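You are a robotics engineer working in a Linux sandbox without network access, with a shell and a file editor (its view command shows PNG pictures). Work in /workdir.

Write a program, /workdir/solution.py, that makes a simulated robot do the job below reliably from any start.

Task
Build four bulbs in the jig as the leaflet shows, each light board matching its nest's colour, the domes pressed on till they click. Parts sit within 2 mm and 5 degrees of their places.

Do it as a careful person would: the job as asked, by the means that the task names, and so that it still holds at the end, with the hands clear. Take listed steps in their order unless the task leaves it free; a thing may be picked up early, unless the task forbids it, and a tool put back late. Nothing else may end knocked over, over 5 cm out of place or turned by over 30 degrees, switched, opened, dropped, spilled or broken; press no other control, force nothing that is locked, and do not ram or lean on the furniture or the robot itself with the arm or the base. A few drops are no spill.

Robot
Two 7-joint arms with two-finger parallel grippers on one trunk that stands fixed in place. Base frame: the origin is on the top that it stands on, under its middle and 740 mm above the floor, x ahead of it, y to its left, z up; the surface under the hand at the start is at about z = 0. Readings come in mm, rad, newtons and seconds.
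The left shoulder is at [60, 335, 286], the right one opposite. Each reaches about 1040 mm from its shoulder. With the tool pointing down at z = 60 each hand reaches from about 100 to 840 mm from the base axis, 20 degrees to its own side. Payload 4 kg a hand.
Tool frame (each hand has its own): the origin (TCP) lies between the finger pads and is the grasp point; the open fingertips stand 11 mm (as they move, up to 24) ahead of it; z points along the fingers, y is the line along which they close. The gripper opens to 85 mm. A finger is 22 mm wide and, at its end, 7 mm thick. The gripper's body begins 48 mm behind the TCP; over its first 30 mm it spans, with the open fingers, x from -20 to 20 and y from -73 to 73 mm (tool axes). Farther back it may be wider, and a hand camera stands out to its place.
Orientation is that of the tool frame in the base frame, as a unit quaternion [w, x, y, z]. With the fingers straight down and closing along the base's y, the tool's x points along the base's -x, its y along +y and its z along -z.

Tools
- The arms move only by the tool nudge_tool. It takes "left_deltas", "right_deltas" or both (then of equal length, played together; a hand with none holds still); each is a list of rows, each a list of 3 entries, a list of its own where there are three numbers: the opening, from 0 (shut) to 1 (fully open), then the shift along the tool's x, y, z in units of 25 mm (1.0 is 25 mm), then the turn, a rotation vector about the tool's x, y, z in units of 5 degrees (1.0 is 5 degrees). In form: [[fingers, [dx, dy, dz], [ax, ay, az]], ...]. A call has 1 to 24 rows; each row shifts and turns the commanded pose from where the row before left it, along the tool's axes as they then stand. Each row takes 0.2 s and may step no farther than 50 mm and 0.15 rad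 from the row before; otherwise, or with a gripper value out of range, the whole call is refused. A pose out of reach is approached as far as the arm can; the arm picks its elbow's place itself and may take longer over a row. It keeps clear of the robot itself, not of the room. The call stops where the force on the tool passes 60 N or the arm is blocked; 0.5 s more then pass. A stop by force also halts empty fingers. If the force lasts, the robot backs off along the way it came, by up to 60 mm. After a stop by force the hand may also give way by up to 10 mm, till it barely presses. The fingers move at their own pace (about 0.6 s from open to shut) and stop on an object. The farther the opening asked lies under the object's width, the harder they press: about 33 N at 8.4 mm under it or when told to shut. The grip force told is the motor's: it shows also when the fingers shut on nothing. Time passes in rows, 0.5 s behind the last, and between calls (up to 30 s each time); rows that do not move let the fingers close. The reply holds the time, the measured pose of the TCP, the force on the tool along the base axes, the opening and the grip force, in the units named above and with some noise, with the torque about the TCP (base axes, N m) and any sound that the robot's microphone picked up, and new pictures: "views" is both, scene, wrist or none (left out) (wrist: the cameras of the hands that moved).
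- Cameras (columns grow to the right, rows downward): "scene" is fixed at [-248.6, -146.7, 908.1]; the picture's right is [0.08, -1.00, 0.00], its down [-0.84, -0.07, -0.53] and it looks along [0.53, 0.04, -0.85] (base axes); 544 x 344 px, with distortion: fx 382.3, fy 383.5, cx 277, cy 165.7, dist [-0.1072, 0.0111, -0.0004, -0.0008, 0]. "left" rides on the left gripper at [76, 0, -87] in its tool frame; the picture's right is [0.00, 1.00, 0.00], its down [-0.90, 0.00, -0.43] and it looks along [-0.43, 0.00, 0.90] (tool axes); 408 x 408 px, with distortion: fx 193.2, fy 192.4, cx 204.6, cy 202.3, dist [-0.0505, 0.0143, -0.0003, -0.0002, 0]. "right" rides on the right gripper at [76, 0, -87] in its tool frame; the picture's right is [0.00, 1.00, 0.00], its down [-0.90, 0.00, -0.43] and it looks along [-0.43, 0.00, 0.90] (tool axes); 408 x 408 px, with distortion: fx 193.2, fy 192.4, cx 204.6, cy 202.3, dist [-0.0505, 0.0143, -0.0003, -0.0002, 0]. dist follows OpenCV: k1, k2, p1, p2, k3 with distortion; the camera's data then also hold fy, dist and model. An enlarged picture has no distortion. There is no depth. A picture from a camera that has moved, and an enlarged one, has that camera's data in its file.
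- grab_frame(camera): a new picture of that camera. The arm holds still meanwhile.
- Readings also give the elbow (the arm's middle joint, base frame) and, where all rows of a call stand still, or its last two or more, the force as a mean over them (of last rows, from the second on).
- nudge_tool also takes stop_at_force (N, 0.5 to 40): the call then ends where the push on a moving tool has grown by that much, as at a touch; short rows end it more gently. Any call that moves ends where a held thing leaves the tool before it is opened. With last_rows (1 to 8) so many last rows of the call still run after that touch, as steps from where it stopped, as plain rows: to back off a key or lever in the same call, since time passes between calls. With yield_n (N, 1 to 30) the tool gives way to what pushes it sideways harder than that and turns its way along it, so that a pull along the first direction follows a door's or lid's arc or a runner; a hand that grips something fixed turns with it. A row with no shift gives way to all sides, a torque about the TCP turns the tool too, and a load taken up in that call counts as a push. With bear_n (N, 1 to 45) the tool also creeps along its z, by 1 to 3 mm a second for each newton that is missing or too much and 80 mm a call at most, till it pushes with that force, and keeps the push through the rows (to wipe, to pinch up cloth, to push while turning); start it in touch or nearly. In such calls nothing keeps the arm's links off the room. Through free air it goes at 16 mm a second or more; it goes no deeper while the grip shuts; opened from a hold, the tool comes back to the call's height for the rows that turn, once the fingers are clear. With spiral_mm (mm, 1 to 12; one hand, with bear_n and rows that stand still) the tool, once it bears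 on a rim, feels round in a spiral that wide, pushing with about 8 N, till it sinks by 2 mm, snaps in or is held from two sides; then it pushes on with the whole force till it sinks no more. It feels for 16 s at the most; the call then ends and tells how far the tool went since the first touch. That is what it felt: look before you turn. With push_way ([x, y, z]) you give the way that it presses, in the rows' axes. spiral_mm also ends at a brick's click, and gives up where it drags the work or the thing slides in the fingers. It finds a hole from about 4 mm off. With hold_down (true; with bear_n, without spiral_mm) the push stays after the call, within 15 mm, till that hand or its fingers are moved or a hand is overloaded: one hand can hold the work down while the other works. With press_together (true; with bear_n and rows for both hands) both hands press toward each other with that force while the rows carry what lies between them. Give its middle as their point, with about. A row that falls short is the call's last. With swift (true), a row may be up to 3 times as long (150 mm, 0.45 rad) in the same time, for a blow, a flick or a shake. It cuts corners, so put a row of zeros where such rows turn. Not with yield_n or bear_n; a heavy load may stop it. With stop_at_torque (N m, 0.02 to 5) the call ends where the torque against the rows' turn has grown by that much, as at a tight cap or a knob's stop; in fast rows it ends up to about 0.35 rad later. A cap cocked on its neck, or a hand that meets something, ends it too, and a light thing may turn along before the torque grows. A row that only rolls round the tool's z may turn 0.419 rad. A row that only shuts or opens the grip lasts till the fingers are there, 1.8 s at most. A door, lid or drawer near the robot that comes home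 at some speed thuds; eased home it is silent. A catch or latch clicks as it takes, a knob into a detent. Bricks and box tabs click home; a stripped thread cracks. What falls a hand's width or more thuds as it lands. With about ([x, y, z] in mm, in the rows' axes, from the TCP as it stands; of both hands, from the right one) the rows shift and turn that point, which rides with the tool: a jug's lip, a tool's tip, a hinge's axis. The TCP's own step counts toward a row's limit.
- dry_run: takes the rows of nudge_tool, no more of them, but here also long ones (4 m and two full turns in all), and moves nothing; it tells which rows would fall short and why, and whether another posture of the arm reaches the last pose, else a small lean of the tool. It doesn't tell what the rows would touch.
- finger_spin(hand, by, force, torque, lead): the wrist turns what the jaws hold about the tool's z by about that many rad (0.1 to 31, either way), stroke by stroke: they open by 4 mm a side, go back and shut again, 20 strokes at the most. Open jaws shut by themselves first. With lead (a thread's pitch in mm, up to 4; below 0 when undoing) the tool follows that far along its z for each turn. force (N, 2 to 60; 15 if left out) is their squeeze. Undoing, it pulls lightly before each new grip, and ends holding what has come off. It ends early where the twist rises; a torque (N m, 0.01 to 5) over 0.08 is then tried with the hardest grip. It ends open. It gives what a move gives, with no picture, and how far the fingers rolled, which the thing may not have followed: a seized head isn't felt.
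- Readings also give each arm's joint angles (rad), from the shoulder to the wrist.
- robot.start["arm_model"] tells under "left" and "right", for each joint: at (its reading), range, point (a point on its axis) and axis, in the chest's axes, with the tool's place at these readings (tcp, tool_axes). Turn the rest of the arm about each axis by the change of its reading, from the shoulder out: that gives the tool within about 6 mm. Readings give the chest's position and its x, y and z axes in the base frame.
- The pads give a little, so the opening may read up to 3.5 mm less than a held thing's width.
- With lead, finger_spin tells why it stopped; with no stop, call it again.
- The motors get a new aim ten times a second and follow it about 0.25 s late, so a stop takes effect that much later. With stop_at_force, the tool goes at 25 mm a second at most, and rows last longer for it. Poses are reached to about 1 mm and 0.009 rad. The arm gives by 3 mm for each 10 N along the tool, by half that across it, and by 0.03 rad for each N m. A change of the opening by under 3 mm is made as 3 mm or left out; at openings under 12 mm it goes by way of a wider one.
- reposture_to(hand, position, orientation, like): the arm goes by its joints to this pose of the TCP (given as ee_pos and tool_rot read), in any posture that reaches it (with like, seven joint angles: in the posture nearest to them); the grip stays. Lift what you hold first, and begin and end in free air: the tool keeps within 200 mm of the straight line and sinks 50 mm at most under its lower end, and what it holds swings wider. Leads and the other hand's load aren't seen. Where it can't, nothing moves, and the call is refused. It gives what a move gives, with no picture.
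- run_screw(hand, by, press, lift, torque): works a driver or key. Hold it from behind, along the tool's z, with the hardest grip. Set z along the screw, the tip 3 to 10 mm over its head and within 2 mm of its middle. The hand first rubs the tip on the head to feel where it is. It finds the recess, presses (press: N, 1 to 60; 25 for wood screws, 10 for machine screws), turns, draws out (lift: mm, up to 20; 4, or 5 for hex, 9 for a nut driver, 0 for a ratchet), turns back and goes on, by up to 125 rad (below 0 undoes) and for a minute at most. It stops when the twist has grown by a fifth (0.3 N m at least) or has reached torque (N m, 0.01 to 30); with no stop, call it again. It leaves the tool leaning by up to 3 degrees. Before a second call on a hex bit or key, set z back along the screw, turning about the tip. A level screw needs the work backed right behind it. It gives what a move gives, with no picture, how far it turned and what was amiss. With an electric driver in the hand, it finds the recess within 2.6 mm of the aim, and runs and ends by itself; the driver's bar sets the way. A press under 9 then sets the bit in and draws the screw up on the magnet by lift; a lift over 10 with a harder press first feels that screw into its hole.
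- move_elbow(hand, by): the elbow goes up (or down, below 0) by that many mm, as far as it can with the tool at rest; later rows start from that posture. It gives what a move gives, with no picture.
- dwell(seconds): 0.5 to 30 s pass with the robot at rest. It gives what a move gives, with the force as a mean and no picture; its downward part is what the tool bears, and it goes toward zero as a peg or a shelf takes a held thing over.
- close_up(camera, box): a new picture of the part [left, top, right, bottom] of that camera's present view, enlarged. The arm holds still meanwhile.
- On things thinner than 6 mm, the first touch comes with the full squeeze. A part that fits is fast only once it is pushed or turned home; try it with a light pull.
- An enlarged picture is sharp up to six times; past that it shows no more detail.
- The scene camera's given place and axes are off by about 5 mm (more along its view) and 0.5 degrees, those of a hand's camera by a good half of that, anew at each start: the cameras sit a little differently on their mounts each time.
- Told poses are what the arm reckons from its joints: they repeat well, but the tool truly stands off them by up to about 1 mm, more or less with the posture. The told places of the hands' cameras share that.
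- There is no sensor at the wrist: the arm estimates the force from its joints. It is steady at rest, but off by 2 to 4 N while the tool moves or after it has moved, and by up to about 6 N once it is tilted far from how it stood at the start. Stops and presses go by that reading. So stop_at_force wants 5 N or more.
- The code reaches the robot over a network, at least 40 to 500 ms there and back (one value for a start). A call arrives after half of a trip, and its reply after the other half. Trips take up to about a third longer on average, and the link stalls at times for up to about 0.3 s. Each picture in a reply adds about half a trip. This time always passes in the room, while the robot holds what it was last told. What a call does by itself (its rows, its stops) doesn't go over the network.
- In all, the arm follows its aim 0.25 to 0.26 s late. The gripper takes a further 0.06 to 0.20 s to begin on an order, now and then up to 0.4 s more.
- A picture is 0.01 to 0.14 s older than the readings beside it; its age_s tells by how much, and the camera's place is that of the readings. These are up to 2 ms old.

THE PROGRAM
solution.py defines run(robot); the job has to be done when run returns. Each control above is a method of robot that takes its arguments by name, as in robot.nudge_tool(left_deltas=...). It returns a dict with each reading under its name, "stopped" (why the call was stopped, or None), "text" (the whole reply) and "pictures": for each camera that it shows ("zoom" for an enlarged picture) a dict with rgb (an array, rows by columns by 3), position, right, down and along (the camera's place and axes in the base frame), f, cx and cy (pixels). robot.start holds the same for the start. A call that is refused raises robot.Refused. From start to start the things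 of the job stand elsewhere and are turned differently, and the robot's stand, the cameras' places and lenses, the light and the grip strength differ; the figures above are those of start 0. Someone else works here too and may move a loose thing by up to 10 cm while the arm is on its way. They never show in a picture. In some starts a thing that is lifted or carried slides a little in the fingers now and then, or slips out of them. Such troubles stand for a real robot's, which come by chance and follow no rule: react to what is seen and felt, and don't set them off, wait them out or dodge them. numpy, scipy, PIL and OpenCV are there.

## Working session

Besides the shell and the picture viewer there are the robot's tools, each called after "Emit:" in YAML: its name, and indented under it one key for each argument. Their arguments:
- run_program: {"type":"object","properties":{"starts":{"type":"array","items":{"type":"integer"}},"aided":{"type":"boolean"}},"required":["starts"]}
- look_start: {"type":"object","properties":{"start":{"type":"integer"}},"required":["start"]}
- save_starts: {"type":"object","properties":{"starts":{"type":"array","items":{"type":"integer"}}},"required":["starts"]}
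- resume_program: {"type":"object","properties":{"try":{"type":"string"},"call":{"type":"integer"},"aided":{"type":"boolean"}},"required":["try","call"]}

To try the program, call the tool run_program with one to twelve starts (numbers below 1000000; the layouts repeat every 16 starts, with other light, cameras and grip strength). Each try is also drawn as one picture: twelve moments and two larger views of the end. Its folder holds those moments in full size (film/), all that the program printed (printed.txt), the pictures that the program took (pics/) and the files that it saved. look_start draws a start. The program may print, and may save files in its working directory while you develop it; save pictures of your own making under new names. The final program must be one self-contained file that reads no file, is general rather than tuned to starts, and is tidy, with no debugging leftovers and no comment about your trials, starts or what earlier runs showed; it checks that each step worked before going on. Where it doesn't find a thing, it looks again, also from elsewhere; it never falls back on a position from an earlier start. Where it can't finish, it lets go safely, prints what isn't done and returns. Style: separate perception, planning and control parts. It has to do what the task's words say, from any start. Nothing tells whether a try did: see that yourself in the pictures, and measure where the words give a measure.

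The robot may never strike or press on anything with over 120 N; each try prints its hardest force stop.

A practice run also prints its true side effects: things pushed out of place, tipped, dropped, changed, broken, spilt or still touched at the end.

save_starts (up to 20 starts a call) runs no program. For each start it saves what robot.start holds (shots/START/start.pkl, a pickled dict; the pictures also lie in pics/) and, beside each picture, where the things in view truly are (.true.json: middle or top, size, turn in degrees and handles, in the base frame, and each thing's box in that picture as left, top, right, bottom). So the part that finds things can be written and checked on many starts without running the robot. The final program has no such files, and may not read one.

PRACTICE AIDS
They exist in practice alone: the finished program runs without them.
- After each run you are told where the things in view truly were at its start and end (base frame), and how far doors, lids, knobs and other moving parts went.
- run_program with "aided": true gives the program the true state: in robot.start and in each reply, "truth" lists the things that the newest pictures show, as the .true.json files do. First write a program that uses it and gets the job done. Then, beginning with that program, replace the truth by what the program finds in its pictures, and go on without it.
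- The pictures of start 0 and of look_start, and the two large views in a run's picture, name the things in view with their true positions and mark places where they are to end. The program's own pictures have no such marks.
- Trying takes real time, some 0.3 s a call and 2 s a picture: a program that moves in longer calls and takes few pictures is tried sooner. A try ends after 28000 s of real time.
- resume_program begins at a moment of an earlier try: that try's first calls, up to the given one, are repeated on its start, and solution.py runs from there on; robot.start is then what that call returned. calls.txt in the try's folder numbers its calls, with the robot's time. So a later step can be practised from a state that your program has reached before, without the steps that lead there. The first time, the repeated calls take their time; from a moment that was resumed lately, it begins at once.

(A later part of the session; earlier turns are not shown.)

```bash
cd /workdir && cat src/g_plan.py
```

```text
# ======================================================================================
# Planning: grips and set-downs
# ======================================================================================

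@dataclass(frozen=True)
class Hold:
    """Where a part is pinched."""
    width: float        # across the part there
    pinch: float        # height of the pinch on the part
    inset: float = 9.0  # how far in from the fingertips the pinch should lie
    aside: float = 0.0  # how far off the pads' middle it may lie
    room: float = 0.0   # how far under the pinch the fingers may reach on an upright part


@dataclass(frozen=True)
class Seat:
    """Where a part goes; heights count from the nest's floor."""
    base: float         # the part's base once it is in place
    rim: float          # the rim that it has to pass
    clear: float        # the fingers have to stay above this
    fall: float         # how far it may slide into place by itself
    slack: float        # how high it may catch on the way in, and yet be let go
    top: float          # where the fingertips meet it once it is in place
    spread: float = 0   # their opening for that


HOLDS = {
    "housing": Hold(width=52, pinch=55, room=20),
    "driver": Hold(width=20, pinch=27.5, inset=4, aside=6, room=20),
    "sink": Hold(width=40, pinch=11.5, inset=4.5, aside=6, room=7),
    "board": Hold(width=14, pinch=10.5, inset=5.5, aside=6, room=6.5),
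    "dome": Hold(width=55, pinch=15.5, aside=3, room=12),
}
UPSIDE_DOWN_HOLDS = {
    "housing": Hold(width=24, pinch=12),
    "driver": Hold(width=20, pinch=8),
    "sink": Hold(width=39, pinch=3, inset=7, aside=6),
    "board": Hold(width=34, pinch=0.8, inset=7, aside=6),
    "dome": Hold(width=55, pinch=14.5),
}
END_TO_END_HOLDS = {
    "housing": Hold(width=67, pinch=33.7),
    "driver": Hold(width=40, pinch=20),
    "sink": Hold(width=14, pinch=7),
}
SEATS = {
    "housing": Seat(base=0, rim=22, clear=24, fall=3, slack=6, top=62, spread=36),
    "driver": Seat(base=14, rim=62, clear=63.5, fall=34, slack=10, top=54),
    "sink": Seat(base=56, rim=62, clear=63, fall=3, slack=3.4, top=67),
    "board": Seat(base=67.3, rim=70, clear=71.3, fall=1, slack=2, top=80.2),
    "dome": Seat(base=58, rim=62, clear=56, fall=2, slack=3.2, top=100.5),
}
YAWS = np.arange(24) * np.pi / 12
STEEPEST_LEAN, RELEASE_GAP = np.radians(76), 10.0


@dataclass(eq=False)
class Load(Part):
    """A part in the tool frame, how it is held, and the way that was up when it was taken."""
    hold: Hold = None
    up: np.ndarray = None

    def carried_by(self, tool):
        return Part(self.kind, tool @ self.pose, self.colour)


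def hold_for(part, tool):
    _, between_pads, along_fingers = part.pose.axis @ tool.rot
    return (END_TO_END_HOLDS if abs(between_pads) > 0.7 else UPSIDE_DOWN_HOLDS if along_fingers > 0.5 else HOLDS)[part.kind]


def as_load(part, tool):
    return Load(part.kind, tool.inverse() @ part.pose, part.colour, hold=hold_for(part, tool), up=tool.rot[2])


def pinch_at(point, rot, hold, room, aside):
    """The tool pose with these axes that pinches a point and reaches at most room under it, or None."""
    dx, dy, dz = -rot[2]
    if abs(dy) > 0.3 or dz < np.cos(STEEPEST_LEAN):
        return None
    corner = FINGER_HALF_WIDTH * abs(dx) - aside * dx + (hold.width / 2 + 14) * abs(dy)
    inset = min(hold.inset, (room - corner) / dz)
    return Pose(point - rot @ [aside, 0, fingertip_reach(hold.width) - inset], rot) if inset > 3 else None


def grips(part, floor):
    """The ways to pinch a part, each as the tool poses that do it: across it, and a lying one from end to end."""
    hold = (UPSIDE_DOWN_HOLDS if part.upside_down else HOLDS)[part.kind]
    point = part.pose.apply(hold.pinch * UP)
    room = hold.room if part.upright else point[2] - floor - 2
    least, most = (0, 48) if part.upright else (144, 180) if part.upside_down else (0, 96)
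    ways = []
    for pitch in sorted((pitch for pitch in range(-168, 181, 12) if least <= abs(pitch) <= most), key=abs):
        rots = [part.pose.rot @ tool_axes(yaw, np.radians(pitch)) for yaw in YAWS]
        ways.append([pinch_at(point, rot, hold, room, np.clip(-18 * rot[2, 0], -hold.aside, hold.aside))
                     for rot in rots])
    if part.lying and part.kind in END_TO_END_HOLDS:
        hold = END_TO_END_HOLDS[part.kind]
        point = np.append(part.pose.apply(hold.pinch * UP)[:2], floor + 12)
        ways += [[pinch_at(point, tool_axes(bearing(part.pose.axis) + side * np.pi / 2, pitch), hold, 9.5, aside)
                  for side in (-1, 1) for aside in (0, -6.5, 6.5)] for pitch in (0, 0.25, -0.25, 0.5, -0.5)]
    return [tools for way in ways if (tools := list(filter(None, way)))]


def takeovers(load):
    """The poses, in the holder's frame, at which another hand has the usual grip on a load, crosswise to the first."""
    hold = HOLDS[load.kind]
    point = (hold.pinch + fingertip_reach(hold.width) - hold.inset) * UP
    return [load.pose @ Pose(point, tool_axes(bearing(load.pose.rot[1]) + half)) for half in (0, np.pi)]


def drop_needed(load, tool, clear):
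    """How far a tool pose has to be raised, so that the fingers stay above clear and the hand off the table."""
    fingers = tool.apply(finger_spheres(load.hold.width)[:, :3])[:, 2].min()
    hand = (tool.apply(HAND_SPHERES[:, :3])[:, 2] - HAND_SPHERES[:, 3]).min()
    return max(0.0, clear - fingers, 14 - hand)


def set_downs(load, spot, up):
    """The tool poses that set a load on a spot with this way (tool frame) up."""
    pitch = np.arctan2(-up[0], -up[2])
    rot = tool_axes(0, pitch)
    foot = np.append((rot @ load.middle)[:2], (part_spheres(load)[:, :3] @ rot[2]).min())
    return [standing(*spot, yaw) @ Pose(-foot, rot) for yaw in YAWS if abs(pitch) < STEEPEST_LEAN]


# ======================================================================================
# Planning: stations, carries and paths
# ======================================================================================

SWIVELS = np.array([0.0, -0.7, 0.7, -1.4, 1.4])
LEAST_ROOM, CHECK_STEP = 0.35, 0.04
CLUTTER_HEIGHT, HOVER_GAP, PLUMB_RISE = 62.0, 32.0, 22.0
MEETING_SPOTS, STAND_OFF = grid((240, 320, 400), (-200, -100, 0), (320,)), 50.0


@dataclass
class Station:
    """A tool pose, the pose above it that it is approached from, and the arm's posture there."""
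    tool: Pose
    hover: Pose
    joints: np.ndarray
    cost: float

    @property
    def slant(self):
        return (self.hover.pos - self.tool.pos) * [1, 1, 0]


@dataclass
class Carry:
    """A plan to take a part to a nest or, without one, to a free spot on the table."""
    arm: object
    part: Part
    nest: Nest
    opening: float
    pick: Station
    cost: float


def lean_cost(lean):
    return 3 * lean ** 2 + np.abs(lean)


def travel_cost(start, end):
    return 0.12 * np.abs(end - start).max(-1) + 0.1 * np.abs(end - start)[..., :6].max(-1)


def best_of(arms, stations_for):
    """The arm, and that one of its stations, which is cheapest from where the arms are now."""
    options = [(arm, station) for arm in arms for station in stations_for(arm)]
    if not options:
        raise Setback("there is no room for the hand there")
    return min(options, key=lambda option: option[1].cost + travel_cost(option[0].joints, option[1].joints))


def nearest(arm, stations):
    return best_of([arm], lambda _: stations)[1]


class Planner:
    def __init__(self, bench, arms):
        self.bench, self.arms = bench, arms
        self.barred = []
        self.random = np.random.default_rng(0)

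    def bar(self, arm, station):
        """Keeps a station that came to nothing, and those like it, out of later plans."""
        self.barred.append((arm, station.joints))

    def other(self, arm):
        return next(each for each in self.arms if each is not arm)

    def room(self, arm, opening, other_at=None, **options):
        """The room round an arm, with the other one at these joint angles, or else parked."""
        other = self.other(arm)
        spheres = other.kinematics.spheres(other.rest if other_at is None else other_at)
        return Room(self.bench, arm.kinematics, spheres, opening, **options)

    def hover_height(self, point):
        """How high fingers and load have to be over a point before the arm swings."""
        tops = [part.pose.pos[2] + SHAPES[part.kind].height for part in self.bench.built
                if flat_distance(part.pose.pos, point) < 200]
        return max(tops + [CLUTTER_HEIGHT]) + HOVER_GAP

    def stations(self, arm, room, tools, lift=0.0, slant=0.0):
        """The stations, cheapest first, at which the arm can come down by lift to one of the tool poses.

        With a slant (a level shift for each pose) only the last of the way is plumb.
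        """
        pos, rot = np.array([tool.pos for tool in tools]), np.array([tool.rot for tool in tools])
        knee, hover = pos + min(lift, PLUMB_RISE) * UP, pos + lift * UP + slant
        way = [pos, (pos + knee) / 2, knee, (2 * knee + hover) / 3, (knee + 2 * hover) / 3, hover] if lift else [pos]
        slack = np.min([room.for_hand(place, rot) for place in way], 0)
        index = np.repeat(np.flatnonzero(slack > LEAST_ROOM), len(SWIVELS))
        if not len(index):
            return []
        high, reached = arm.kinematics.solve(hover[index], rot[index], np.resize(SWIVELS, len(index)))
        free = np.ones(len(high), bool)
        for barred_arm, joints in self.barred:
            free &= (barred_arm is not arm) | (np.abs(high - joints).max(1) > 0.45)
        index, high = index[reached[free]], high[free]
        if not len(index):
            return []
        low, followed = arm.kinematics.follow(high, hover[index], pos[index], rot[index])
        slack = np.min([slack[index], room.for_links(high), room.for_links(low)], 0)
        lean = np.arccos(np.clip(-rot[index, 2, 2], -1, 1))
        cost = 8 * np.maximum(1.2 - slack, 0) ** 2 + lean_cost(lean) + 0.25 * high[:, 2] ** 2
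        cost += 5 * np.maximum(np.abs(high[:, 0]) - 1.9, 0)
        return [Station(tools[index[i]], Pose(hover[index[i]], rot[index[i]]), high[i], cost[i])
                for i in np.argsort(cost) if followed[i] and slack[i] > LEAST_ROOM]

    def picks(self, arm, part, tools, opening):
        """Stations for these grips: from straight above or, where room is short, from behind the hand."""
        lift = max(PLUMB_RISE, self.hover_height(part.middle) - part_spheres(part)[:, 2].min())
        room = self.room(arm, opening, spare=[part] + self.bench.stack_under(part))
        found = self.stations(arm, room, tools, lift)
        if not found or found[0].cost > 3:
            back = np.array([-tool.axis * [1, 1, 0] for tool in tools])
            found += self.stations(arm, room, tools, lift, lift * back)
        return sorted(found, key=lambda station: station.cost)

    def set_down_stations(self, arm, room, load, spot, up, clear, fall):
        """Stations that let a load go over a spot, at most fall above it, with the fingers above clear."""
        tools = set_downs(load, spot, up)
        drop = drop_needed(load, tools[0], clear) if tools else np.inf
        if drop >= fall:
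            return []
        return self.stations(arm, room, [tool.shifted(drop * UP) for tool in tools],
                             self.hover_height(spot) - spot[2] - drop)

    def seatings(self, arm, load, nest, spare=()):
        """Stations that set the load into a nest."""
        if load.hold is not HOLDS[load.kind]:
            return []
        seat = SEATS[load.kind]
        room = self.room(arm, load.hold.width + RELEASE_GAP, spare=[*spare, *nest.holds.values()])
        return self.set_down_stations(arm, room, load, nest.pose.pos + seat.base * UP, load.pose.axis,
                                      nest.pose.pos[2] + seat.clear, seat.fall)

    def asides(self, arm, load, spare=()):
        """Stations, cheapest first, that set the load on a free spot of the table: upright, or else as it lay."""
        room, found = self.room(arm, load.hold.width + RELEASE_GAP, spare=spare), []
        ups = [load.pose.axis] * (load.hold is HOLDS[load.kind]) + [load.up]
        for up, (rank, spot) in itertools.product(ups, enumerate(self.free_spots(spare))):
            extra = 0.2 * rank + 7 * angle_between(up, load.pose.axis)
            if all(extra < other.cost for other in found[8:9]):
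                found += [replace(station, cost=station.cost + extra)
                          for station in self.set_down_stations(arm, room, load, spot, up, 1.5, 4)]
                found.sort(key=lambda station: station.cost)
        return found

    def meeting(self, giver):
        """Stations, face to face in free air, at which one arm can hand its load over to the other."""
        def approaches(arm, room, tools):
            return self.stations(arm, room, tools, slant=-STAND_OFF * np.array([tool.axis for tool in tools]))

        taker, pairs = self.other(giver), []
        toward = bearing(taker.kinematics.points[0] - giver.kinematics.points[0])
        tools = [Pose(spot, tool_axes(toward + yaw, np.pi / 2) @ turn(roll * UP))
                 for spot in MEETING_SPOTS for yaw in (-0.4, 0, 0.4) for roll in YAWS[::3]]
        room = self.room(giver, giver.opening, floor=CLUTTER_HEIGHT, load=giver.load)
        for give in approaches(giver, room, tools):
            if len(pairs) < 12:
                room = self.room(taker, FULL_OPENING, other_at=give.joints, floor=CLUTTER_HEIGHT)
                takes = approaches(taker, room, [give.tool @ tool for tool in takeovers(giver.load)])
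                pairs += [(give, take) for take in takes[:1]]
        if not pairs:
            raise Setback("there is no room for the hands to meet")
        return min(pairs, key=lambda pair: pair[0].cost + pair[1].cost + travel_cost(giver.joints, pair[0].joints))

    def free_spots(self, spare):
        """The roomiest spots on the table that both arms reach well."""
        spots = grid(np.arange(0, 700, 20), np.arange(-500, 400, 20), [0])
        gaps = [self.bench.to_tall(spots + 60 * UP) - 70, self.bench.to_jig(spots), self.bench.to_tray(spots),
                self.bench.from_edge(spots) - 50]
        gaps += [part.distance(spots + 10 * UP) for part in self.bench.parts if part not in spare]
        for arm, farthest in zip(self.arms, (650, 850)):
            reach = np.linalg.norm(spots[:, :2] - arm.kinematics.points[0, :2], axis=1)
            gaps += [reach - 200, farthest - reach]
        gaps, found = np.min(gaps, 0), []
        while len(found) < 4 and gaps.max() > 35:
            found.append(spots[gaps.argmax()])
            gaps[np.linalg.norm(spots - found[-1], axis=1) < 100] = 0
        return found

    def carries(self, part, nests):
        """The cheapest carry of a part to each of these nests (None is the table) that it can be taken to."""
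        best, places = {}, {}
        for (way, tools), gap, arm in itertools.product(
                enumerate(grips(part, self.bench.floor_at(part.middle))), (14, 8), self.arms):
            extra = 0.15 * (14 - gap) + 0.4 * (arm is not self.arms[0])
            least = extra + (2 * lean_cost(angle_between(tools[0].axis, -UP)) if part.upright else 0)
            open_to_better = [nest for nest in nests if nest not in best or best[nest].cost > least + 0.3]
            opening = hold_for(part, tools[0]).width + gap
            picks = self.picks(arm, part, tools, opening)[:20] if open_to_better else []
            for nest in open_to_better if picks else []:
                if (key := (way, arm, nest)) not in places:
                    load = as_load(part, picks[0].tool)
                    places[key] = self.seatings(arm, load, nest, [part]) if nest else self.asides(arm, load, [part])
                for pick, place in itertools.product(picks, places[key][:20]):
                    cost = extra + pick.cost + place.cost
                    cost += travel_cost(arm.joints, pick.joints) + travel_cost(pick.joints, place.joints)
                    if nest not in best or cost < best[nest].cost:
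                        best[nest] = Carry(arm, part, nest, opening, pick, cost)
        return sorted(best.values(), key=lambda carry: carry.cost)

    def best_aside(self, arm, nests):
        """Where to put the load down on the table, so that it can best be taken on to one of the nests."""
        options = []
        for station in self.asides(arm, arm.load):
            if len(options) < 6 and all(differ(station.tool, other.tool, 20, 0.7) for other in options):
                onward = self.carries(settled(arm.load.carried_by(station.tool)), nests[:1])
                station.cost += min([carry.cost for carry in onward] + [8])
                options.append(station)
        return nearest(arm, options)

    def presses(self, arm, nest, part):
        """Stations at which the fingertips stand on a part that is in its place."""
        seat = SEATS[part.kind]
        top = part.pose.pos + (seat.top - seat.base) * UP
        tools = [Pose(top + fingertip_reach(seat.spread) * UP, tool_axes(yaw)) for yaw in YAWS]
        room = self.room(arm, seat.spread, spare=nest.holds.values())
        return self.stations(arm, room, tools, self.hover_height(top) - top[2])

    def viewpoints(self, arm, point, distance, floor=CLUTTER_HEIGHT):
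        """Stations from which the hand's camera has a clear sight of a point, from so far."""
        seen_at = arm.mount.apply(distance * unit(np.array([0, -0.2, 1])))
        tools = []
        for yaw, pitch in itertools.product(YAWS, (0, -0.35, 0.35, -0.7, 0.7)):
            tool = Pose(point - tool_axes(yaw, pitch) @ seen_at, tool_axes(yaw, pitch))
            sight = np.linspace(tool.apply(arm.mount.pos), point, 25)
            if (self.bench.to_tall(sight) > np.linspace(20, 0, 25)).all():
                tools.append(tool)
        return self.stations(arm, self.room(arm, FULL_OPENING, floor=floor), tools) if tools else []

    def parking(self, arm):
        """A posture high above the other arm's work, pointing along the wall."""
        along = self.bench.wall.rot[:, 0]
        along = along * np.sign(along @ self.bench.leaflet.pos + along @ self.bench.jig.pos)
        return np.array([arm.kinematics.sense * np.arctan2(along[1], along[0]), 0, 0, 0.45, 0, 0.6, 0])

    def path(self, arm, goal, floor):
        """Postures that lead the arm, with its load, to the goal in straight joint moves."""
        room = self.room(arm, arm.opening, other_at=self.other(arm).joints, floor=floor, load=arm.load)
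        start = np.clip(arm.joints, *(arm.kinematics.limits + [0.04, -0.04]).T)
        nodes = np.vstack([start, goal, self.detours(arm, goal)])
        for margin, steepness, rounds in ((0.9, 1.0, 0), (0.9, 0.3, 60), (0.6, 0.2, 100), (0.35, 0.1, 200)):
            is_clear = clearance_test(room, nodes[:2], margin, steepness)
            targets = nodes[self.random.integers(len(nodes), size=rounds)] + self.random.normal(0, 0.4, (rounds, 7))
            if route := shortest_route(nodes, is_clear) or explored_route(nodes[:2], targets, is_clear):
                return [joints for a, b in zip(route, route[1:]) for joints in pieces(a, b, 0.9, 6)]
        raise Setback(f"no clear path for the {arm.side} arm")

    def detours(self, arm, goal):
        """Postures to go by: raised, shifted aside and tucked up."""
        shifts = np.array([z * UP for z in (40, 110, 220)] + [90 * heading(a) + 50 * UP for a in YAWS[::3]])
        bases = np.repeat([arm.joints, goal, (arm.joints + goal) / 2], len(shifts), 0)
        pos, rot = arm.kinematics.forward(bases)[:2]
        joints, fine = arm.kinematics.follow(bases, pos, pos + np.tile(shifts, (3, 1)), rot)
        tucked = [[base[0], *posture[1:6], roll] for base in (arm.joints, goal, arm.rest)
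                  for posture in (arm.rest, TUCKED) for roll in (arm.joints[6], goal[6])]
        return np.vstack([joints[fine], tucked])


def clearance_test(room, ends, margin, steepness):
    """A test of which postures keep this margin; near an end that has less room, it grows with the distance."""
    slack = room.for_arm(ends)

    def is_clear(joints):
        rising = slack - 0.1 + steepness * np.abs(joints[:, None] - ends)[..., :6].max(2)
        return (room.for_arm(joints) >= np.minimum(margin, rising.min(1))) & room.kinematics.within(joints, 0.03)

    return is_clear


def shortest_route(nodes, is_clear):
    """The shortest clear route from the first to the second of these postures by way of the others, or none."""
    usable = is_clear(nodes)
    lengths = (travel_cost(nodes[:, None], nodes) + 0.1) * usable * usable[:, None]
    checked = set()
    while len(checked) < 150:
        before, route = dijkstra(lengths, indices=0, return_predecessors=True)[1], [1]
        while route[0] > 0:
            route.insert(0, int(before[route[0]]))
        if route[0] != 0:
            break
        unchecked = [edge for edge in zip(route, route[1:]) if edge not in checked]
        if not unchecked:
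            return list(nodes[route])
        a, b = unchecked[0]
        checked.add((a, b))
        if not is_clear(pieces(nodes[a], nodes[b], CHECK_STEP, 7)).all():
            lengths[a, b] = lengths[b, a] = 0
    return []


def explored_route(ends, targets, is_clear):
    """Grows a tree of clear moves from each of two postures toward the targets, till they meet; or none."""
    def grow(tree, target):
        branch = min(tree, key=lambda each: np.linalg.norm(each[-1] - target))
        way = pieces(branch[-1], target, CHECK_STEP, 7)
        reached = np.append(is_clear(way), False).argmin()
        if reached == len(way) or reached > 4:
            branch = branch + [target if reached == len(way) else way[reached - 3]]
            tree.append(branch)
        return branch

    trees = [[[end]] for end in ends]
    for k, target in enumerate(targets):
        first = grow(trees[k % 2], target)
        second = grow(trees[1 - k % 2], first[-1])
        if second[-1] is first[-1]:
            route = (first + second[-2::-1])[::-1 if k % 2 else 1]
            return shortest_route(np.vstack([ends, *route[1:-1]]), is_clear) or route
    return []


def pieces(start, end, longest, counted):
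    """Evenly spaced postures up to end, no more than longest apart in the first counted joints."""
    count = 1 + int(np.abs(end - start)[:counted].max() / longest)
    return np.linspace(start, end, count + 1)[1:]
```

```bash
cd /workdir && cat dev/z_dev.py dev/ed.py dev/resume.py dev/t_flip.py dev/x_drop.py
```

```text
DEV = {}
cv2.setNumThreads(1)
np.set_printoptions(precision=1, suppress=True, linewidth=200)
import time as _time, resource as _res
_T0 = _time.time()


def note(*a):
    job = DEV.get("job")
    line = f"{job.arms[0].readings['clock']:.0f} " + " ".join(str(x) for x in a) if job else ""
    with open("log.txt", "a") as f:
        f.write(line + "\n")
    if job and ("SETBACK" in line or "NO CARRY" in line or a[0] == "end"):
        print(line, f"[real {_time.time() - _T0:.0f}" + (f" cpu {_time.process_time():.0f} MB {_res.getrusage(0).ru_maxrss // 1024}]" if a[0] == "end" else "]"))


import pickle as _pickle
_picture = Arm.picture
_count = [0]


def _logged_picture(self, box):
    view = _picture(self, box)
    _count[0] += 1
    pack = lambda p: p and (p.pos.copy(), p.rot.copy())
    part = lambda p: p and (p.kind, pack(p.pose), p.colour, p.score)
    b = DEV["job"].bench
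    with open("views.pkl", "ab") as f:
        _pickle.dump(dict(n=_count[0], clock=self.readings["clock"], side=self.side, tool=pack(self.pose), width=self.width,
                          correction=pack(self.correction), tint=self.tint, load=part(self.load), told=pack(view.told),
                          parts=[part(p) for p in b.parts], top=b.top, truth=self.readings.get('truth'), tumbled=set(b.tumbled),
                          fixed={n: pack(getattr(b, n)) for n in ("leaflet", "wall", "jig", "tray")},
                          nests=[(pack(n.pose), n.colour, [part(p) for p in n.holds.values()]) for n in b.nests]), f)
    note(f"  pic {_count[0]}")
    return view


Arm.picture = _logged_picture
def sub(f,a,b,n=1):
    f='/workdir/'+f; s=open(f).read(); assert a in s,(f,a); assert n==0 or s.count(a)==1,(f,'ambiguous',a); open(f,'w').write(s.replace(a,b))
def between(f,a,b,new):
    """replace from the start of a up to (not including) b"""
    f='/workdir/'+f; s=open(f).read(); i=s.index(a); j=s.index(b,i) if b else len(s); open(f,'w').write(s[:i]+new+s[j:])
"""usage: resume.py RUN PIC 'python lines run before the steps' -> solution.py that goes on from the state recorded at that picture"""
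import sys,pickle,base64,subprocess
run,n=sys.argv[1],int(sys.argv[2]); R=[]
with open(f'/workdir/runs/{run.split("_")[0]}_start{run.split("_")[1]}/views.pkl','rb') as f:
    while True:
        try: R.append(pickle.load(f))
        except EOFError: break
r=dict([x for x in R if x['n']==n][0],truth=None)
r['arms']={s:[(x['correction'],x['tint']) for x in R if x['side']==s and x['correction'] and x['tint'] is not None][-1:] for s in('left','right')}
if not r['arms']['left']: r['arms']['left']=[([x['correction'] for x in R if x['side']=='left'][-1],r['tint'])]
body='\n'.join('    '+l for l in sys.argv[3].split('\n'))
open('/tmp/z_resume.py','w').write(f'''

def run(robot):
    import base64
    r = _pickle.loads(base64.b64decode({base64.b64encode(pickle.dumps(r))!r}))
    robot.start["pictures"] = {{s: robot.grab_frame(camera=s)["pictures"][s] for s in ("left", "right")}}
    job = DEV["job"] = Job(robot)
    b = job.bench
    P_ = lambda p: p and Pose(*p)
    Pt = lambda p: p and Part(p[0], P_(p[1]), p[2], p[3])
    for k, p in r["fixed"].items():
        setattr(b, k, P_(p))
    b.top, b.parts, b.tumbled = r["top"], [Pt(p) for p in r["parts"]], set(r["tumbled"])
    b.nests = [Nest(P_(p), c, {{h[0]: Pt(h) for h in hs}}) for p, c, hs in r["nests"]]
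    right, left = job.arms
    for arm in job.arms:
        c, arm.tint = r["arms"][arm.side][0]
        arm.correction, arm.rest, arm.opening = P_(c), job.planner.parking(arm), arm.width
{body}
    note("end", [len(nest.holds) for nest in job.bench.nests])
    print(open("log.txt").read()[-2500:] if DEV.get("log", 1) else "", job.undone())
''')
print(subprocess.run(['/workdir/dev/build.sh','dev/z_dev.py','/tmp/z_resume.py'],capture_output=True,text=True))
"""usage: t_flip.py 'kind:tilt,...' where N : one tumbled part, the last one of its step; where = open | jig"""
exec(open('/workdir/dev/fake.py').read().split("def one(")[0])
import collections,traceback
def one(a):
    n,kind,tilt,where=a; LOG.clear(); rb=DEV['rb']=Fake(n); rng=rb.rng=np.random.default_rng(n+1000); t=time.time(); b=rb.b
    k=int(rng.integers(4))
    for st in STEPS[:STEPS.index(kind)+1]:
        for j,nest in enumerate(b.nests):
            p=[p for p in b.parts if p.kind==st and p.colour in(None,nest.colour)][0]; b.parts.remove(p)
            if (st,j)==(kind,k): lost=p
            else: p.pose=nest.pose.shifted(SEATS[st].base*UP); nest.holds[st]=p
    if where=='jig':
        side=rng.choice([-1,1]); yaw=np.arctan2(b.jig.rot[1,0],b.jig.rot[0,0])+rng.choice([0,np.pi])+rng.normal(0,.3); x=rng.uniform(-160,160)
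        for y in np.arange(30,120):
            p=Part(kind,resting_pose(kind,np.radians(tilt),yaw).shifted(b.jig.apply(np.array([x,side*y,0]))),lost.colour,.6)
            pts=np.vstack([part_spheres(p)[:,:3],p.middle])
            if b.to_jig(pts).min()>0.3: break
        b.parts=[o for o in b.parts if o.distance(pts).min()>3 or rb.events.append('x')]
        if rb.events: return None
    else: p=rb.scatter(lost,(lost.middle+b.nests[k].pose.pos)/2,0,200,tilt)
    b.parts.append(p); job=Job(rb); DEV['job']=job; J=job.bench
    find_bench(0,J); J.nests=[Nest(x.pose,x.colour,dict(x.holds)) for x in b.nests]; J.parts=[copy.copy(q) for q in b.parts]; J.tumbled={kind}
    for arm in job.arms:
        arm.rest=job.planner.parking(arm); arm.tint=0.; rb.q[arm.side]=arm.rest.copy(); rb.aim[arm.side]=rb.kin[arm.side].pose(arm.rest)
    for arm in job.arms: arm.readings.update(rb.read()); arm.aim=arm.pose
    try: job.step(kind)
    except Exception: LOG.append('CRASH '+traceback.format_exc()[-600:]); print(LOG[-1])
    open(f'/tmp/fake_{n}.log','w').write('\n'.join(LOG))
    return kind in b.nests[k].holds,rb.clock,time.time()-t,rb.worst[0],' '.join(e.split('>')[-1] for e in rb.events)[:24],b.jig.local(p.middle)[:2].round(),n
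if __name__=='__main__':
    import multiprocessing as mp
    for e in sys.argv[1].split(','):
        kind,tilt=e.split(':')
        with mp.Pool(2) as Q: R=[r for r in Q.map(one,[(n,kind,int(tilt),sys.argv[2]) for n in eval(sys.argv[3])],1) if r]
        print(e,f'{sum(r[0] for r in R)}/{len(R)} sim {np.mean([r[1] for r in R]):.0f} cpu {np.mean([r[2] for r in R]):.0f} worst {min(r[3] for r in R)}',dict(collections.Counter(r[4] for r in R if r[0])),'FAIL',[(r[6],*r[5].astype(int).tolist(),r[4]) for r in R if not r[0]],flush=True)


def run(robot):
    job = Job(robot)
    DEV["job"] = job
    right, left = job.arms
    job.scout.prepare()
    rng = np.random.default_rng(int(abs(right.lens["cx"]) * 1e4) % 100000 + int(abs(right.correction.pos[0]) * 1e4))
    b, pl = job.bench, job.planner
    name = lambda t: t["name"].split()[-1]
    for kind, mode in [("sink", "flip"), ("board", "flip"), ("dome", "flip"), ("driver", "slip"), ("sink", "slip"), ("board", "slip"),
                       ("dome", "slip"), ("board", "flip"), ("sink", "flip"), ("housing", "slip"), ("dome", "flip")]:
        try:
            opts = [c for p in b.parts if p.kind == kind and p.upright and p.score > 0.35 for c in pl.carries(p, b.nests[1:2]) if c.arm is right]
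            if not opts:
                continue
            carry = min(opts, key=lambda c: c.cost)
            job.handler.take(carry)
            arm = carry.arm
            spot = pl.free_spots([])[0]
            room = pl.room(arm, 60, floor=40, load=arm.load)
            pitch = 0 if mode == "slip" else np.radians(rng.uniform(88, 112) if kind != "sink" else rng.uniform(80, 115))
            z = 120 if mode == "slip" else 130 + 300 * max(0, -np.cos(pitch))
            tools = [Pose(spot + z * UP, tool_axes(y, -pitch if 0 else pitch * sg)) for y in YAWS for sg in (1, -1)]
            job.mover.go(arm, nearest(arm, pl.stations(arm, room, tools)), 40)
            tilt0, width = np.degrees(arm.held.tilt), arm.load.hold.width
            arm.load = None
            if mode == "slip":
                d = heading(rng.uniform(0, 7)) * 30
                arm.glide(arm.aim.shifted(-3 * d))
                rows = arm.rows_to([arm.aim.shifted(5 * d)], 30.01)
                for r in rows[1:]:
                    r[0] = (width + 3) / 85
                arm.opening = width + 3
                arm.call("nudge_tool", right_deltas=rows)
                arm.aim = arm.aim.shifted(5 * d)
            else:
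                arm.set_opening(width + 10)
            arm.call("dwell", seconds=3)
            old = [p.middle for p in b.parts]
            job.scout.view_of(spot, 330, [right])
            new = [t for t in arm.readings["truth"] if name(t) == kind and all(flat_distance(np.array(t["centre"]), m) > 15 for m in old)]
            note("DROP", kind, mode, f"{tilt0:.0f}", spot, [(t["centre"], t["tilt"]) for t in new])
            print(kind, mode, f"{tilt0:.0f}", [(round(flat_distance(np.array(t["centre"]), spot)), t["centre"][2], t["tilt"]) for t in new])
            for t in new[:1]:
                c = np.array(t["centre"])
                b.parts.append(Part(kind, resting_pose(kind, np.radians(t["tilt"]), 0).shifted(c * [1, 1, 0]), carry.part.colour, 0.1))
                for dist in (190, 190):
                    job.scout.view_of(c, dist, [right], 75)
        except Setback as e:
            print(kind, "setback", e)
            job.free_hands()
```

```bash
cd /workdir && grep -n "arctan2" src/*.py | cut -c1-170; awk 'length>120 && !/note\(/{print FILENAME": "FNR": "length}' src/*.py
```

```text
src/a_head.py:59:    return np.arctan2(direction[1], direction[0])
src/b_models.py:35:        away, bearing = np.hypot(eye[0], eye[1]) + 1e-9, np.arctan2(eye[1], eye[0])
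src/c_fit.py:117:    direction = np.arctan2(outline.normals[:, 1], outline.normals[:, 0])
src/d_bench.py:123:    sides = [standing(*a, angle=np.arctan2(*(a - b)[::-1])) for a, b in zip(hull, np.roll(hull, -1, 0))]
src/e_close.py:41:    guess = np.array([0, 0, 0, 0, 0, 0, *(nests[0].pos + along / 2)[:2], np.arctan2(along[1], along[0])])
src/f_kin.py:52:        joints[:, 0] = self.sense * np.arctan2(reach[:, 1], reach[:, 0])
src/f_kin.py:54:        joints[:, 6] = self.sense * (np.arctan2(rot[:, 1, 1], rot[:, 0, 1])
src/f_kin.py:55:                                     - np.arctan2(seed[:, 1, 1], seed[:, 0, 1]))
src/g_plan.py:121:    pitch = np.arctan2(-up[0], -up[2])
src/g_plan.py:361:        return np.array([arm.kinematics.sense * np.arctan2(along[1], along[0]), 0, 0, 0.45, 0, 0.6, 0])
src/h_arm.py:43:        bearing = self.kinematics.sense * np.arctan2(reach[1], reach[0])
src/i_job.py:68:        self.bench.jig = standing(*(poses[0].pos + along / 2)[:2], 0, np.arctan2(along[1], along[0]))
src/i_job.py:105:                correction, poses, miss = calibrate(views, nest_row(*middle[:2], np.arctan2(along[1], along[0])))
src/g_plan.py: 69: 124
src/i_job.py: 224: 139
src/i_job.py: 235: 122
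src/i_job.py: 244: 122
```

```bash
cd /workdir && cat src/d_parts.py src/e_close.py
```

```text
# ======================================================================================
# Perception: loose parts
# ======================================================================================

PAINTS = {"housing": ("light", 0.65), "dome": ("plain", 0.7), "sink": ("grey", 0.95), "driver": ("warm", 0.3),
          "bowl": ("grey", 0.95), "orange": ("orange", 0.7), "blue": ("blue", 0.4)}
CIRCLE, LIGHTS_RADIUS = np.array([heading(a) for a in np.linspace(0, 2 * np.pi, 31, endpoint=False)]), 12.7
LIKELY, SURE, SEARCH_SCALE = 0.27, 0.55, 1.3


def silhouette(view, part):
    return cv2.convexHull(view.project(part.pose.apply(RIMS[part.kind])).astype(np.float32))[:, 0]


def probes(view, part):
    """Pixels inside a part's silhouette, pixels round it, and the share of it that is in the picture."""
    hull = silhouette(view, part)
    lengths = np.concatenate([[0], np.cumsum(np.linalg.norm(hull - np.roll(hull, -1, 0), axis=1))])
    ring = np.stack([np.interp(np.linspace(0, lengths[-1], 32, endpoint=False), lengths[:-1], column,
                               period=lengths[-1]) for column in hull.T], 1)
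    shown, centre = view.inside(ring), ring.mean(0)
    spokes = ring[shown] - centre
    inner = np.vstack([centre + share * spokes for share in (0.4, 0.65, 0.85)])
    return inner, centre + spokes + unit(spokes) * (4 + 2.5 * view.scale_at(part.middle)), shown.mean()


def circle_on(view, part, radius, height):
    """The pixels of a circle round a part's axis."""
    return view.project(part.pose.apply(radius * CIRCLE + height * UP))


def hollowness(view, part, radius, height):
    """How much darker a part is in the middle than on this circle."""
    rim, middle = (np.median(view.lookup(view.brightness, circle_on(view, part, r, height))) for r in (radius, 11))
    return rim - middle


def face_match(view, part):
    """How well the side that a part turns to the camera looks as it should: hollow or full, with lights or plain."""
    facing = part.pose.axis @ unit(view.camera.pos - part.middle)
    if part.kind == "board" and abs(facing) > 0.3:
        tensor = view.lookup(view.tensor, circle_on(view, part, LIGHTS_RADIUS, 0.7))
        dotted = np.clip((view.strength(np.sqrt(tensor[:, 0] + tensor[:, 2])).mean() - 0.35) / 0.2, 0, 1)
        return max(0.3, dotted if facing > 0 else 1 - dotted)
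    if part.kind == "housing" and part.upright:
        return np.clip(0.3 + 3 * hollowness(view, part, 21.5, 57), 0.2, 1)
    if part.kind == "dome" and part.upright:
        return np.clip(1.2 - 3 * hollowness(view, part, 21.5, 24.5), 0.2, 1)
    if part.kind == "dome":
        return np.clip(0.3 + 3 * hollowness(view, part, 25, 0), 0.2, 1)
    return 1.0


def likeness(view, part):
    """How much the view shows this part where it is said to be: by edges, colour and surroundings."""
    inner, outer, shown = probes(view, part)
    outline = outline_in(view, SHAPES[part.kind], part.pose, view.cover, max(2.0, 2 / view.scale_at(part.middle)))
    if shown < 0.6 or len(outline.points) < 8:
        return 0.0
    mask, enough = PAINTS["bowl" if part.kind == "dome" and part.upside_down else part.colour or part.kind]
    paint = min(1.0, view.lookup(view.masks[mask], inner).mean() / enough)
    solid = 1 - view.lookup(view.masks["table" if part.kind == "housing" else "bare"], inner).mean()
    apart = min(1.0, view.lookup(view.masks["ground"], outer).mean() / 0.85)
    edges = edge_scores(view, outline, np.zeros((1, 2)))[0]
    return float(edges * paint * face_match(view, part) * solid * apart * shown * (1 if part.upright else 0.85))


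def shows_gone(view, part):
    """Whether the view shows the bare table or tray where the part should be."""
    if view.camera.local(part.middle)[2] < 50:
        return False
    inner, _, shown = probes(view, part)
    return shown > 0.5 and view.lookup(view.masks["bare"] * view.masks["open"], inner).mean() > 0.65


def mark_backdrop(view, bench):
    """Adds masks of where the view shows the known things, and of what a part may be seen against."""
    size = view.rgb.shape[1::-1]
    across, down = ((np.arange(n // 4) + 0.5) * 4 - 0.5 for n in size)
    pixels = grid(across, down)
    levels = [z for z in (5, 20, 40, 60, 85, 110, 140, 170, 205, 240, 290, 350) if z < view.camera.pos[2] - 20]
    points = np.stack([view.on_level(pixels, z) for z in levels])
    tall = (bench.to_tall(points) < 3).any(0) | (np.linalg.norm(points[0] - view.camera.pos, axis=1) > 750)
    if view.cover:
        tall |= view.cover(points[0])
    jig = (bench.to_jig(points[:2]) < 3).any(0)
    for part in bench.built:
        jig |= (part.distance(points[:6]) < 4).any(0)
    tray = (bench.to_tray(points[:2]) < 3).any(0)
    tall, jig, tray = (cv2.resize(m.reshape(len(down), -1).astype(np.float32), size) for m in (tall, jig, tray))
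    masks = view.masks
    masks["open"] = (1 - tall) * (1 - jig)
    lit = binary_fill_holes(view.brightness > 0.2)
    masks["bare"] = np.maximum(masks["table"], masks["open"] * tray * masks["grey"] * ~lit)
    masks["ground"] = np.maximum.reduce([masks["table"], 0.7 * tall, 0.9 * jig, tray * (1 - masks["light"] / 2)])


def blob_middles(view, mask, least):
    """Pixels in the middle of the mask's patches that are at least so many mm in radius."""
    depth = cv2.distanceTransform(np.pad(mask > 0.5, 1).astype(np.uint8), cv2.DIST_L2, 5)[1:-1, 1:-1]
    peaks = np.argwhere((depth >= cv2.dilate(depth, np.ones((9, 9)))) & (depth > 1.5))
    middles = []
    for pixel in peaks[np.argsort(-depth[tuple(peaks.T)])][:, ::-1]:
        scale = view.scale_at(view.on_level(pixel, 20))
        if depth[tuple(pixel[::-1])] > least * scale and all(np.linalg.norm(pixel - m) > 16 * scale for m in middles):
            middles.append(pixel)
    return middles[:25]


def guesses(view, bench):
    """Pixels that may show a part, each with the kinds and colours that it may be."""
    masks = view.masks
    warm = cv2.dilate(masks["warm"], np.ones((3, 3)))
    blue = cv2.morphologyEx(masks["blue"], cv2.MORPH_CLOSE, np.ones((7, 7)))
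    for mask, least, sorts in (
            (masks["grey"] * (1 - masks["bare"]), 7, [("housing", None), ("dome", None), ("sink", None)]),
            (warm, 2, [("driver", None), ("board", "orange")]), (blue, 2, [("board", "blue")])):
        for pixel in blob_middles(view, mask * masks["open"], least):
            yield pixel, sorts
    for part in bench.parts:
        if view.inside(pixel := view.project(part.bulk)):
            yield pixel, [(part.kind, part.colour)]


def fit_resting(view, part, reach=0.0):
    return fit_shape(view, SHAPES[part.kind], part.pose, (X, Y), [UP] if part.lying else [], reach, view.cover)


def part_at(view, bench, pixel, kind, colour, tilt):
    """The part of this sort, resting at this tilt, that fits best round a pixel."""
    def trial(yaw):
        part = Part(kind, resting_pose(kind, tilt, yaw), colour)
        part.pose.pos[2] += bench.floor_at(view.on_level(pixel, part.bulk[2]))
        pose = part.pose.shifted(view.on_level(pixel, part.bulk[2]) - part.bulk)
        part.pose, _ = slide_to_edges(view, SHAPES[kind], pose, np.array([X, Y]), 16.0, view.cover)
        part.score = likeness(view, part)
        return part

    yaws = np.arange(28) * np.pi / 14 if np.sin(tilt) > 0.1 else [0.0]
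    best = sorted(map(trial, yaws), key=lambda part: -part.score)[:3]
    for part in best:
        if part.score > LIKELY / 2:
            part.pose = fit_resting(view, part).pose
            part.score = likeness(view, part)
    return max(best, key=lambda part: part.score)


def best_part_at(view, bench, pixel, sorts):
    """The part that fits best round a pixel; where an upright one is sure, no other is tried."""
    tries = [(kind, colour, np.radians(tilt)) for kind, colour in sorts if bench.lacks(kind)
             for tilt in (RESTING_TILTS if kind in bench.tumbled else SUPPLIED_TILTS)[kind]]
    found = [part_at(view, bench, pixel, *each) for each in tries if not each[2]]
    if all(part.score < SURE for part in found):
        found += [part_at(view, bench, pixel, *each) for each in tries if each[2]]
    return max(found, key=lambda part: part.score, default=None)


def overlap(view, part, other):
    """The share of the smaller of two parts' silhouettes that the larger one covers."""
    a, b = silhouette(view, part), silhouette(view, other)
    return cv2.intersectConvexConvex(a, b)[0] / min(cv2.contourArea(a), cv2.contourArea(b))


def overview(view, bench):
    """The view at the scale at which parts are looked for, with all its masks."""
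    scale = view.scale_at(view.on_level(np.array(view.rgb.shape[1::-1]) / 2, 20))
    rough = view if scale < 1.2 * SEARCH_SCALE else sort_colours(view.reduced(SEARCH_SCALE / scale), view.tint)
    mark_backdrop(rough, bench)
    return rough


def placed_by(view, part, bench):
    """The part's pose as the view gives it at its full scale, which also tells a sink's two faces apart."""
    if part.kind != "sink" or part.lying or part.kind not in bench.tumbled:
        return fit_resting(view, part, reach=3.0).pose
    upright, over = (fit_resting(view, settled(part, tilt, bench.floor_at(part.middle)), 3.0) for tilt in (0, np.pi))
    return over.pose if over.support > upright.support + 0.05 else upright.pose


def parts_in(view, rough, bench):
    """The loose parts that one view shows: found in its overview, and placed by the view itself."""
    found = [best_part_at(rough, bench, pixel, sorts) for pixel, sorts in guesses(rough, bench)]
    parts = []
    for part in sorted(filter(None, found), key=lambda part: -part.score):
        if part.score > LIKELY and all(overlap(view, part, other) < 0.5 for other in parts + bench.built):
            parts.append(part)
    return [replace(part, pose=placed_by(view, part, bench)) for part in parts]


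def clash(part, other):
    """Whether two sightings can't both be true."""
    return min(part.distance(other.middle), other.distance(part.middle)) < 6


def take_stock(bench, views):
    """Brings the list of loose parts up to date with new views."""
    overviews = [overview(view, bench) for view in views]
    seen = [part for view, rough in zip(views, overviews) for part in parts_in(view, rough, bench)]
    parts = []
    for part in sorted(seen, key=lambda part: -part.score) + bench.parts:
        if not any(clash(part, other) for other in parts) and not any(shows_gone(view, part) for view in overviews):
            parts.append(part)
    bench.parts = sorted(parts, key=lambda part: -part.score)


# ======================================================================================
# Perception: close looks with a hand's camera
# ======================================================================================

# The share of its edges that shows a part to be seated; a driver lies too deep for that, and a dome has to click.
PLAIN_SUPPORT = {"housing": 0.5, "sink": 0.6, "board": 0.52}


def hand_cover(view, tool, opening, held=None):
    """A test of which points the fingers, and a held part, hide from the hand's camera."""
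    half, tip = opening / 2, fingertip_reach(opening)

    def hidden(points):
        ray = (points - view.camera.pos)[:, None]
        shares = np.arange(50, 190, 2)[:, None] / np.linalg.norm(ray, axis=2, keepdims=True)
        sight = view.camera.pos + ray * np.minimum(shares, 1)
        x, y, z = np.moveaxis(tool.local(sight), -1, 0)
        beside = np.abs(y) - half
        covered = (np.abs(x) < FINGER_HALF_WIDTH + 1) & (z < tip + 1) & (beside > -0.7) & (beside < 9 + (tip - z) / 4)
        covered |= (np.abs(x) < 21) & (z < np.maximum(tip - 42 + 10 * np.minimum(beside, 0), -52))
        if held:
            for aside in (-1.2, 1.2):
                covered |= SHAPES[held.kind].contains(held.pose.local(sight + aside * tool.rot[:, 0]))
                covered |= SHAPES[held.kind].contains(held.pose.local(sight + aside * tool.rot[:, 1]))
        return covered.any(1)

    return hidden


def nest_row(x, y, angle):
    return [standing(*(np.array([x, y, 0]) + (k - 1.5) * NEST_PITCH * heading(angle))[:2], NEST_FLOOR)
            for k in range(4)]


def calibrate(views, nests):
    """Finds how the camera sits on its mount, and where the nests are, from views from several sides.

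    Returns the camera's correction, the nests' poses and the typical miss in mm.
    """
    along = nests[-1].pos - nests[0].pos
    guess = np.array([0, 0, 0, 0, 0, 0, *(nests[0].pos + along / 2)[:2], np.arctan2(along[1], along[0])])

    def correction(values):
        return Pose(values[:3], turn(values[3:6]))

    def misses(values):
        row, parts = nest_row(*values[6:]), []
        for view in views:
            view.camera = view.told @ correction(values)
        for view, k, local, found in sightings:
            miss = ((view.project(row[k].apply(local)) - found.pixels) * found.normals).sum(1)
            parts.append(miss / view.scale_at(row[k].pos))
        return np.concatenate(parts)

    def cost(values):
        return np.concatenate([misses(values) / 2.0, values[:3] / 2.5, values[3:6] / 0.005])

    for reach in (7.0, 2.0):
        sightings = []
        for view, (k, nest) in itertools.product(views, enumerate(nest_row(*guess[6:]))):
            view.camera = view.told @ correction(guess)
            if view.inside(view.project(nest.apply(SHAPES["nest"].height * UP)), margin=15):
                fit = fit_shape(view, SHAPES["nest"], nest, (X, Y), reach=reach, hidden=view.cover)
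                if fit.support > 0.35:
                    sightings.append((view, k, fit.pose.local(fit.found.points), fit.found))
        if len({id(view) for view, *_ in sightings}) < 2 or len(sightings) < 4:
            return None, nests, np.inf
        guess = least_squares(cost, guess, loss="soft_l1", f_scale=0.5, x_scale="jac").x
    return correction(guess), nest_row(*guess[6:]), float(np.sqrt(np.mean(misses(guess) ** 2)))


def sighting_of(known, parts):
    """The newest sighting of a part that was known, unless it has gone from there."""
    return next((part for part in parts if (part.kind, part.colour) == (known.kind, known.colour)
                 and flat_distance(part.middle, known.middle) < 20), None)


def moved_with(pose, before, after):
    """A pose that keeps its place on a part, when that is found to lie a little differently."""
    rot = turn_onto(before.pose.axis, after.pose.axis)
    return Pose(after.middle + rot @ (pose.pos - before.middle), rot @ pose.rot)


def fit_held(view, part, tool):
    """The pose of a part between the fingers: as it was taken, slid along them, or else shifted and turned in them."""
    shape, closing = SHAPES[part.kind], tool.rot[:, 1]
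    sight = unit(part.middle - view.camera.pos)
    across = np.array([unit(np.cross(closing, sight)), closing])
    turns = np.array([closing, unit(np.cross(closing, part.pose.axis))])[:1 + (part.kind == "housing")]
    turned = []
    for depth, *angles in itertools.product((-6, -3, 0, 3, 6), *[(-0.2, -0.1, 0, 0.1, 0.2)] * len(turns)):
        rot = turn(angles @ turns)
        pose = Pose(part.middle + rot @ (part.pose.pos - part.middle) + depth * sight, rot @ part.pose.rot)
        turned.append(slide_to_edges(view, shape, pose, across, 7.0, view.cover))
    turned.sort(key=lambda start: -start[1])
    fits = [fit_shape(view, shape, part.pose.shifted(slide * tool.axis), (X, Y), reach=2.5, hidden=view.cover)
            for slide in range(-8, 8)]
    starts = [max(fits, key=lambda fit: fit.support).pose] + [pose for pose, _ in turned[:6]]
    fits += [fit_shape(view, shape, pose, tool.rot.T, turns, hidden=view.cover) for pose in starts]

    def belief(fit):
        slide = np.abs((Part(part.kind, fit.pose).middle - part.middle) @ tool.rot)
        return fit.support - slide @ [0.035, 0.01, 0.009] - angle_between(fit.pose.axis, part.pose.axis)

    best = max(fits, key=belief)
    note("  held", "FREE", f"{tool.rot.T @ (Part(part.kind, best.pose).middle - part.middle)} tilt {np.degrees(tool.rot.T @ np.cross(part.pose.axis, best.pose.axis))} sup {best.support:.2f} level {fits[8].support:.2f}")
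    return best.pose if best.support > 0.3 else part.pose


def fit_seat(view, nest, hidden):
    """The pose of the nest's housing, or of the empty nest."""
    kind = "housing" if nest.holds else "nest"
    pose = nest.holds[kind].pose if nest.holds else nest.pose
    fit = fit_shape(view, SHAPES[kind], pose, (X, Y), reach=3, hidden=hidden)
    note("  seat", fit.pose.pos - pose.pos, f"sup {fit.support:.2f} n {len(fit.found.points) if fit.found else 0}")
    return fit.pose if fit.support > 0.35 else pose


def shows_seated(view, part):
    """Whether the view plainly shows a part in its place; if so, that is brought up to date."""
    fit = fit_shape(view, SHAPES[part.kind], part.pose, (X, Y), reach=3, hidden=view.cover)
    seated = fit.support > PLAIN_SUPPORT[part.kind] and flat_distance(fit.pose.pos, part.pose.pos) < 1.6
    note("  placed", seated, fit.pose.pos - part.pose.pos, f"sup {fit.support:.2f}")
    if seated:
        part.pose = fit.pose
    return seated
```

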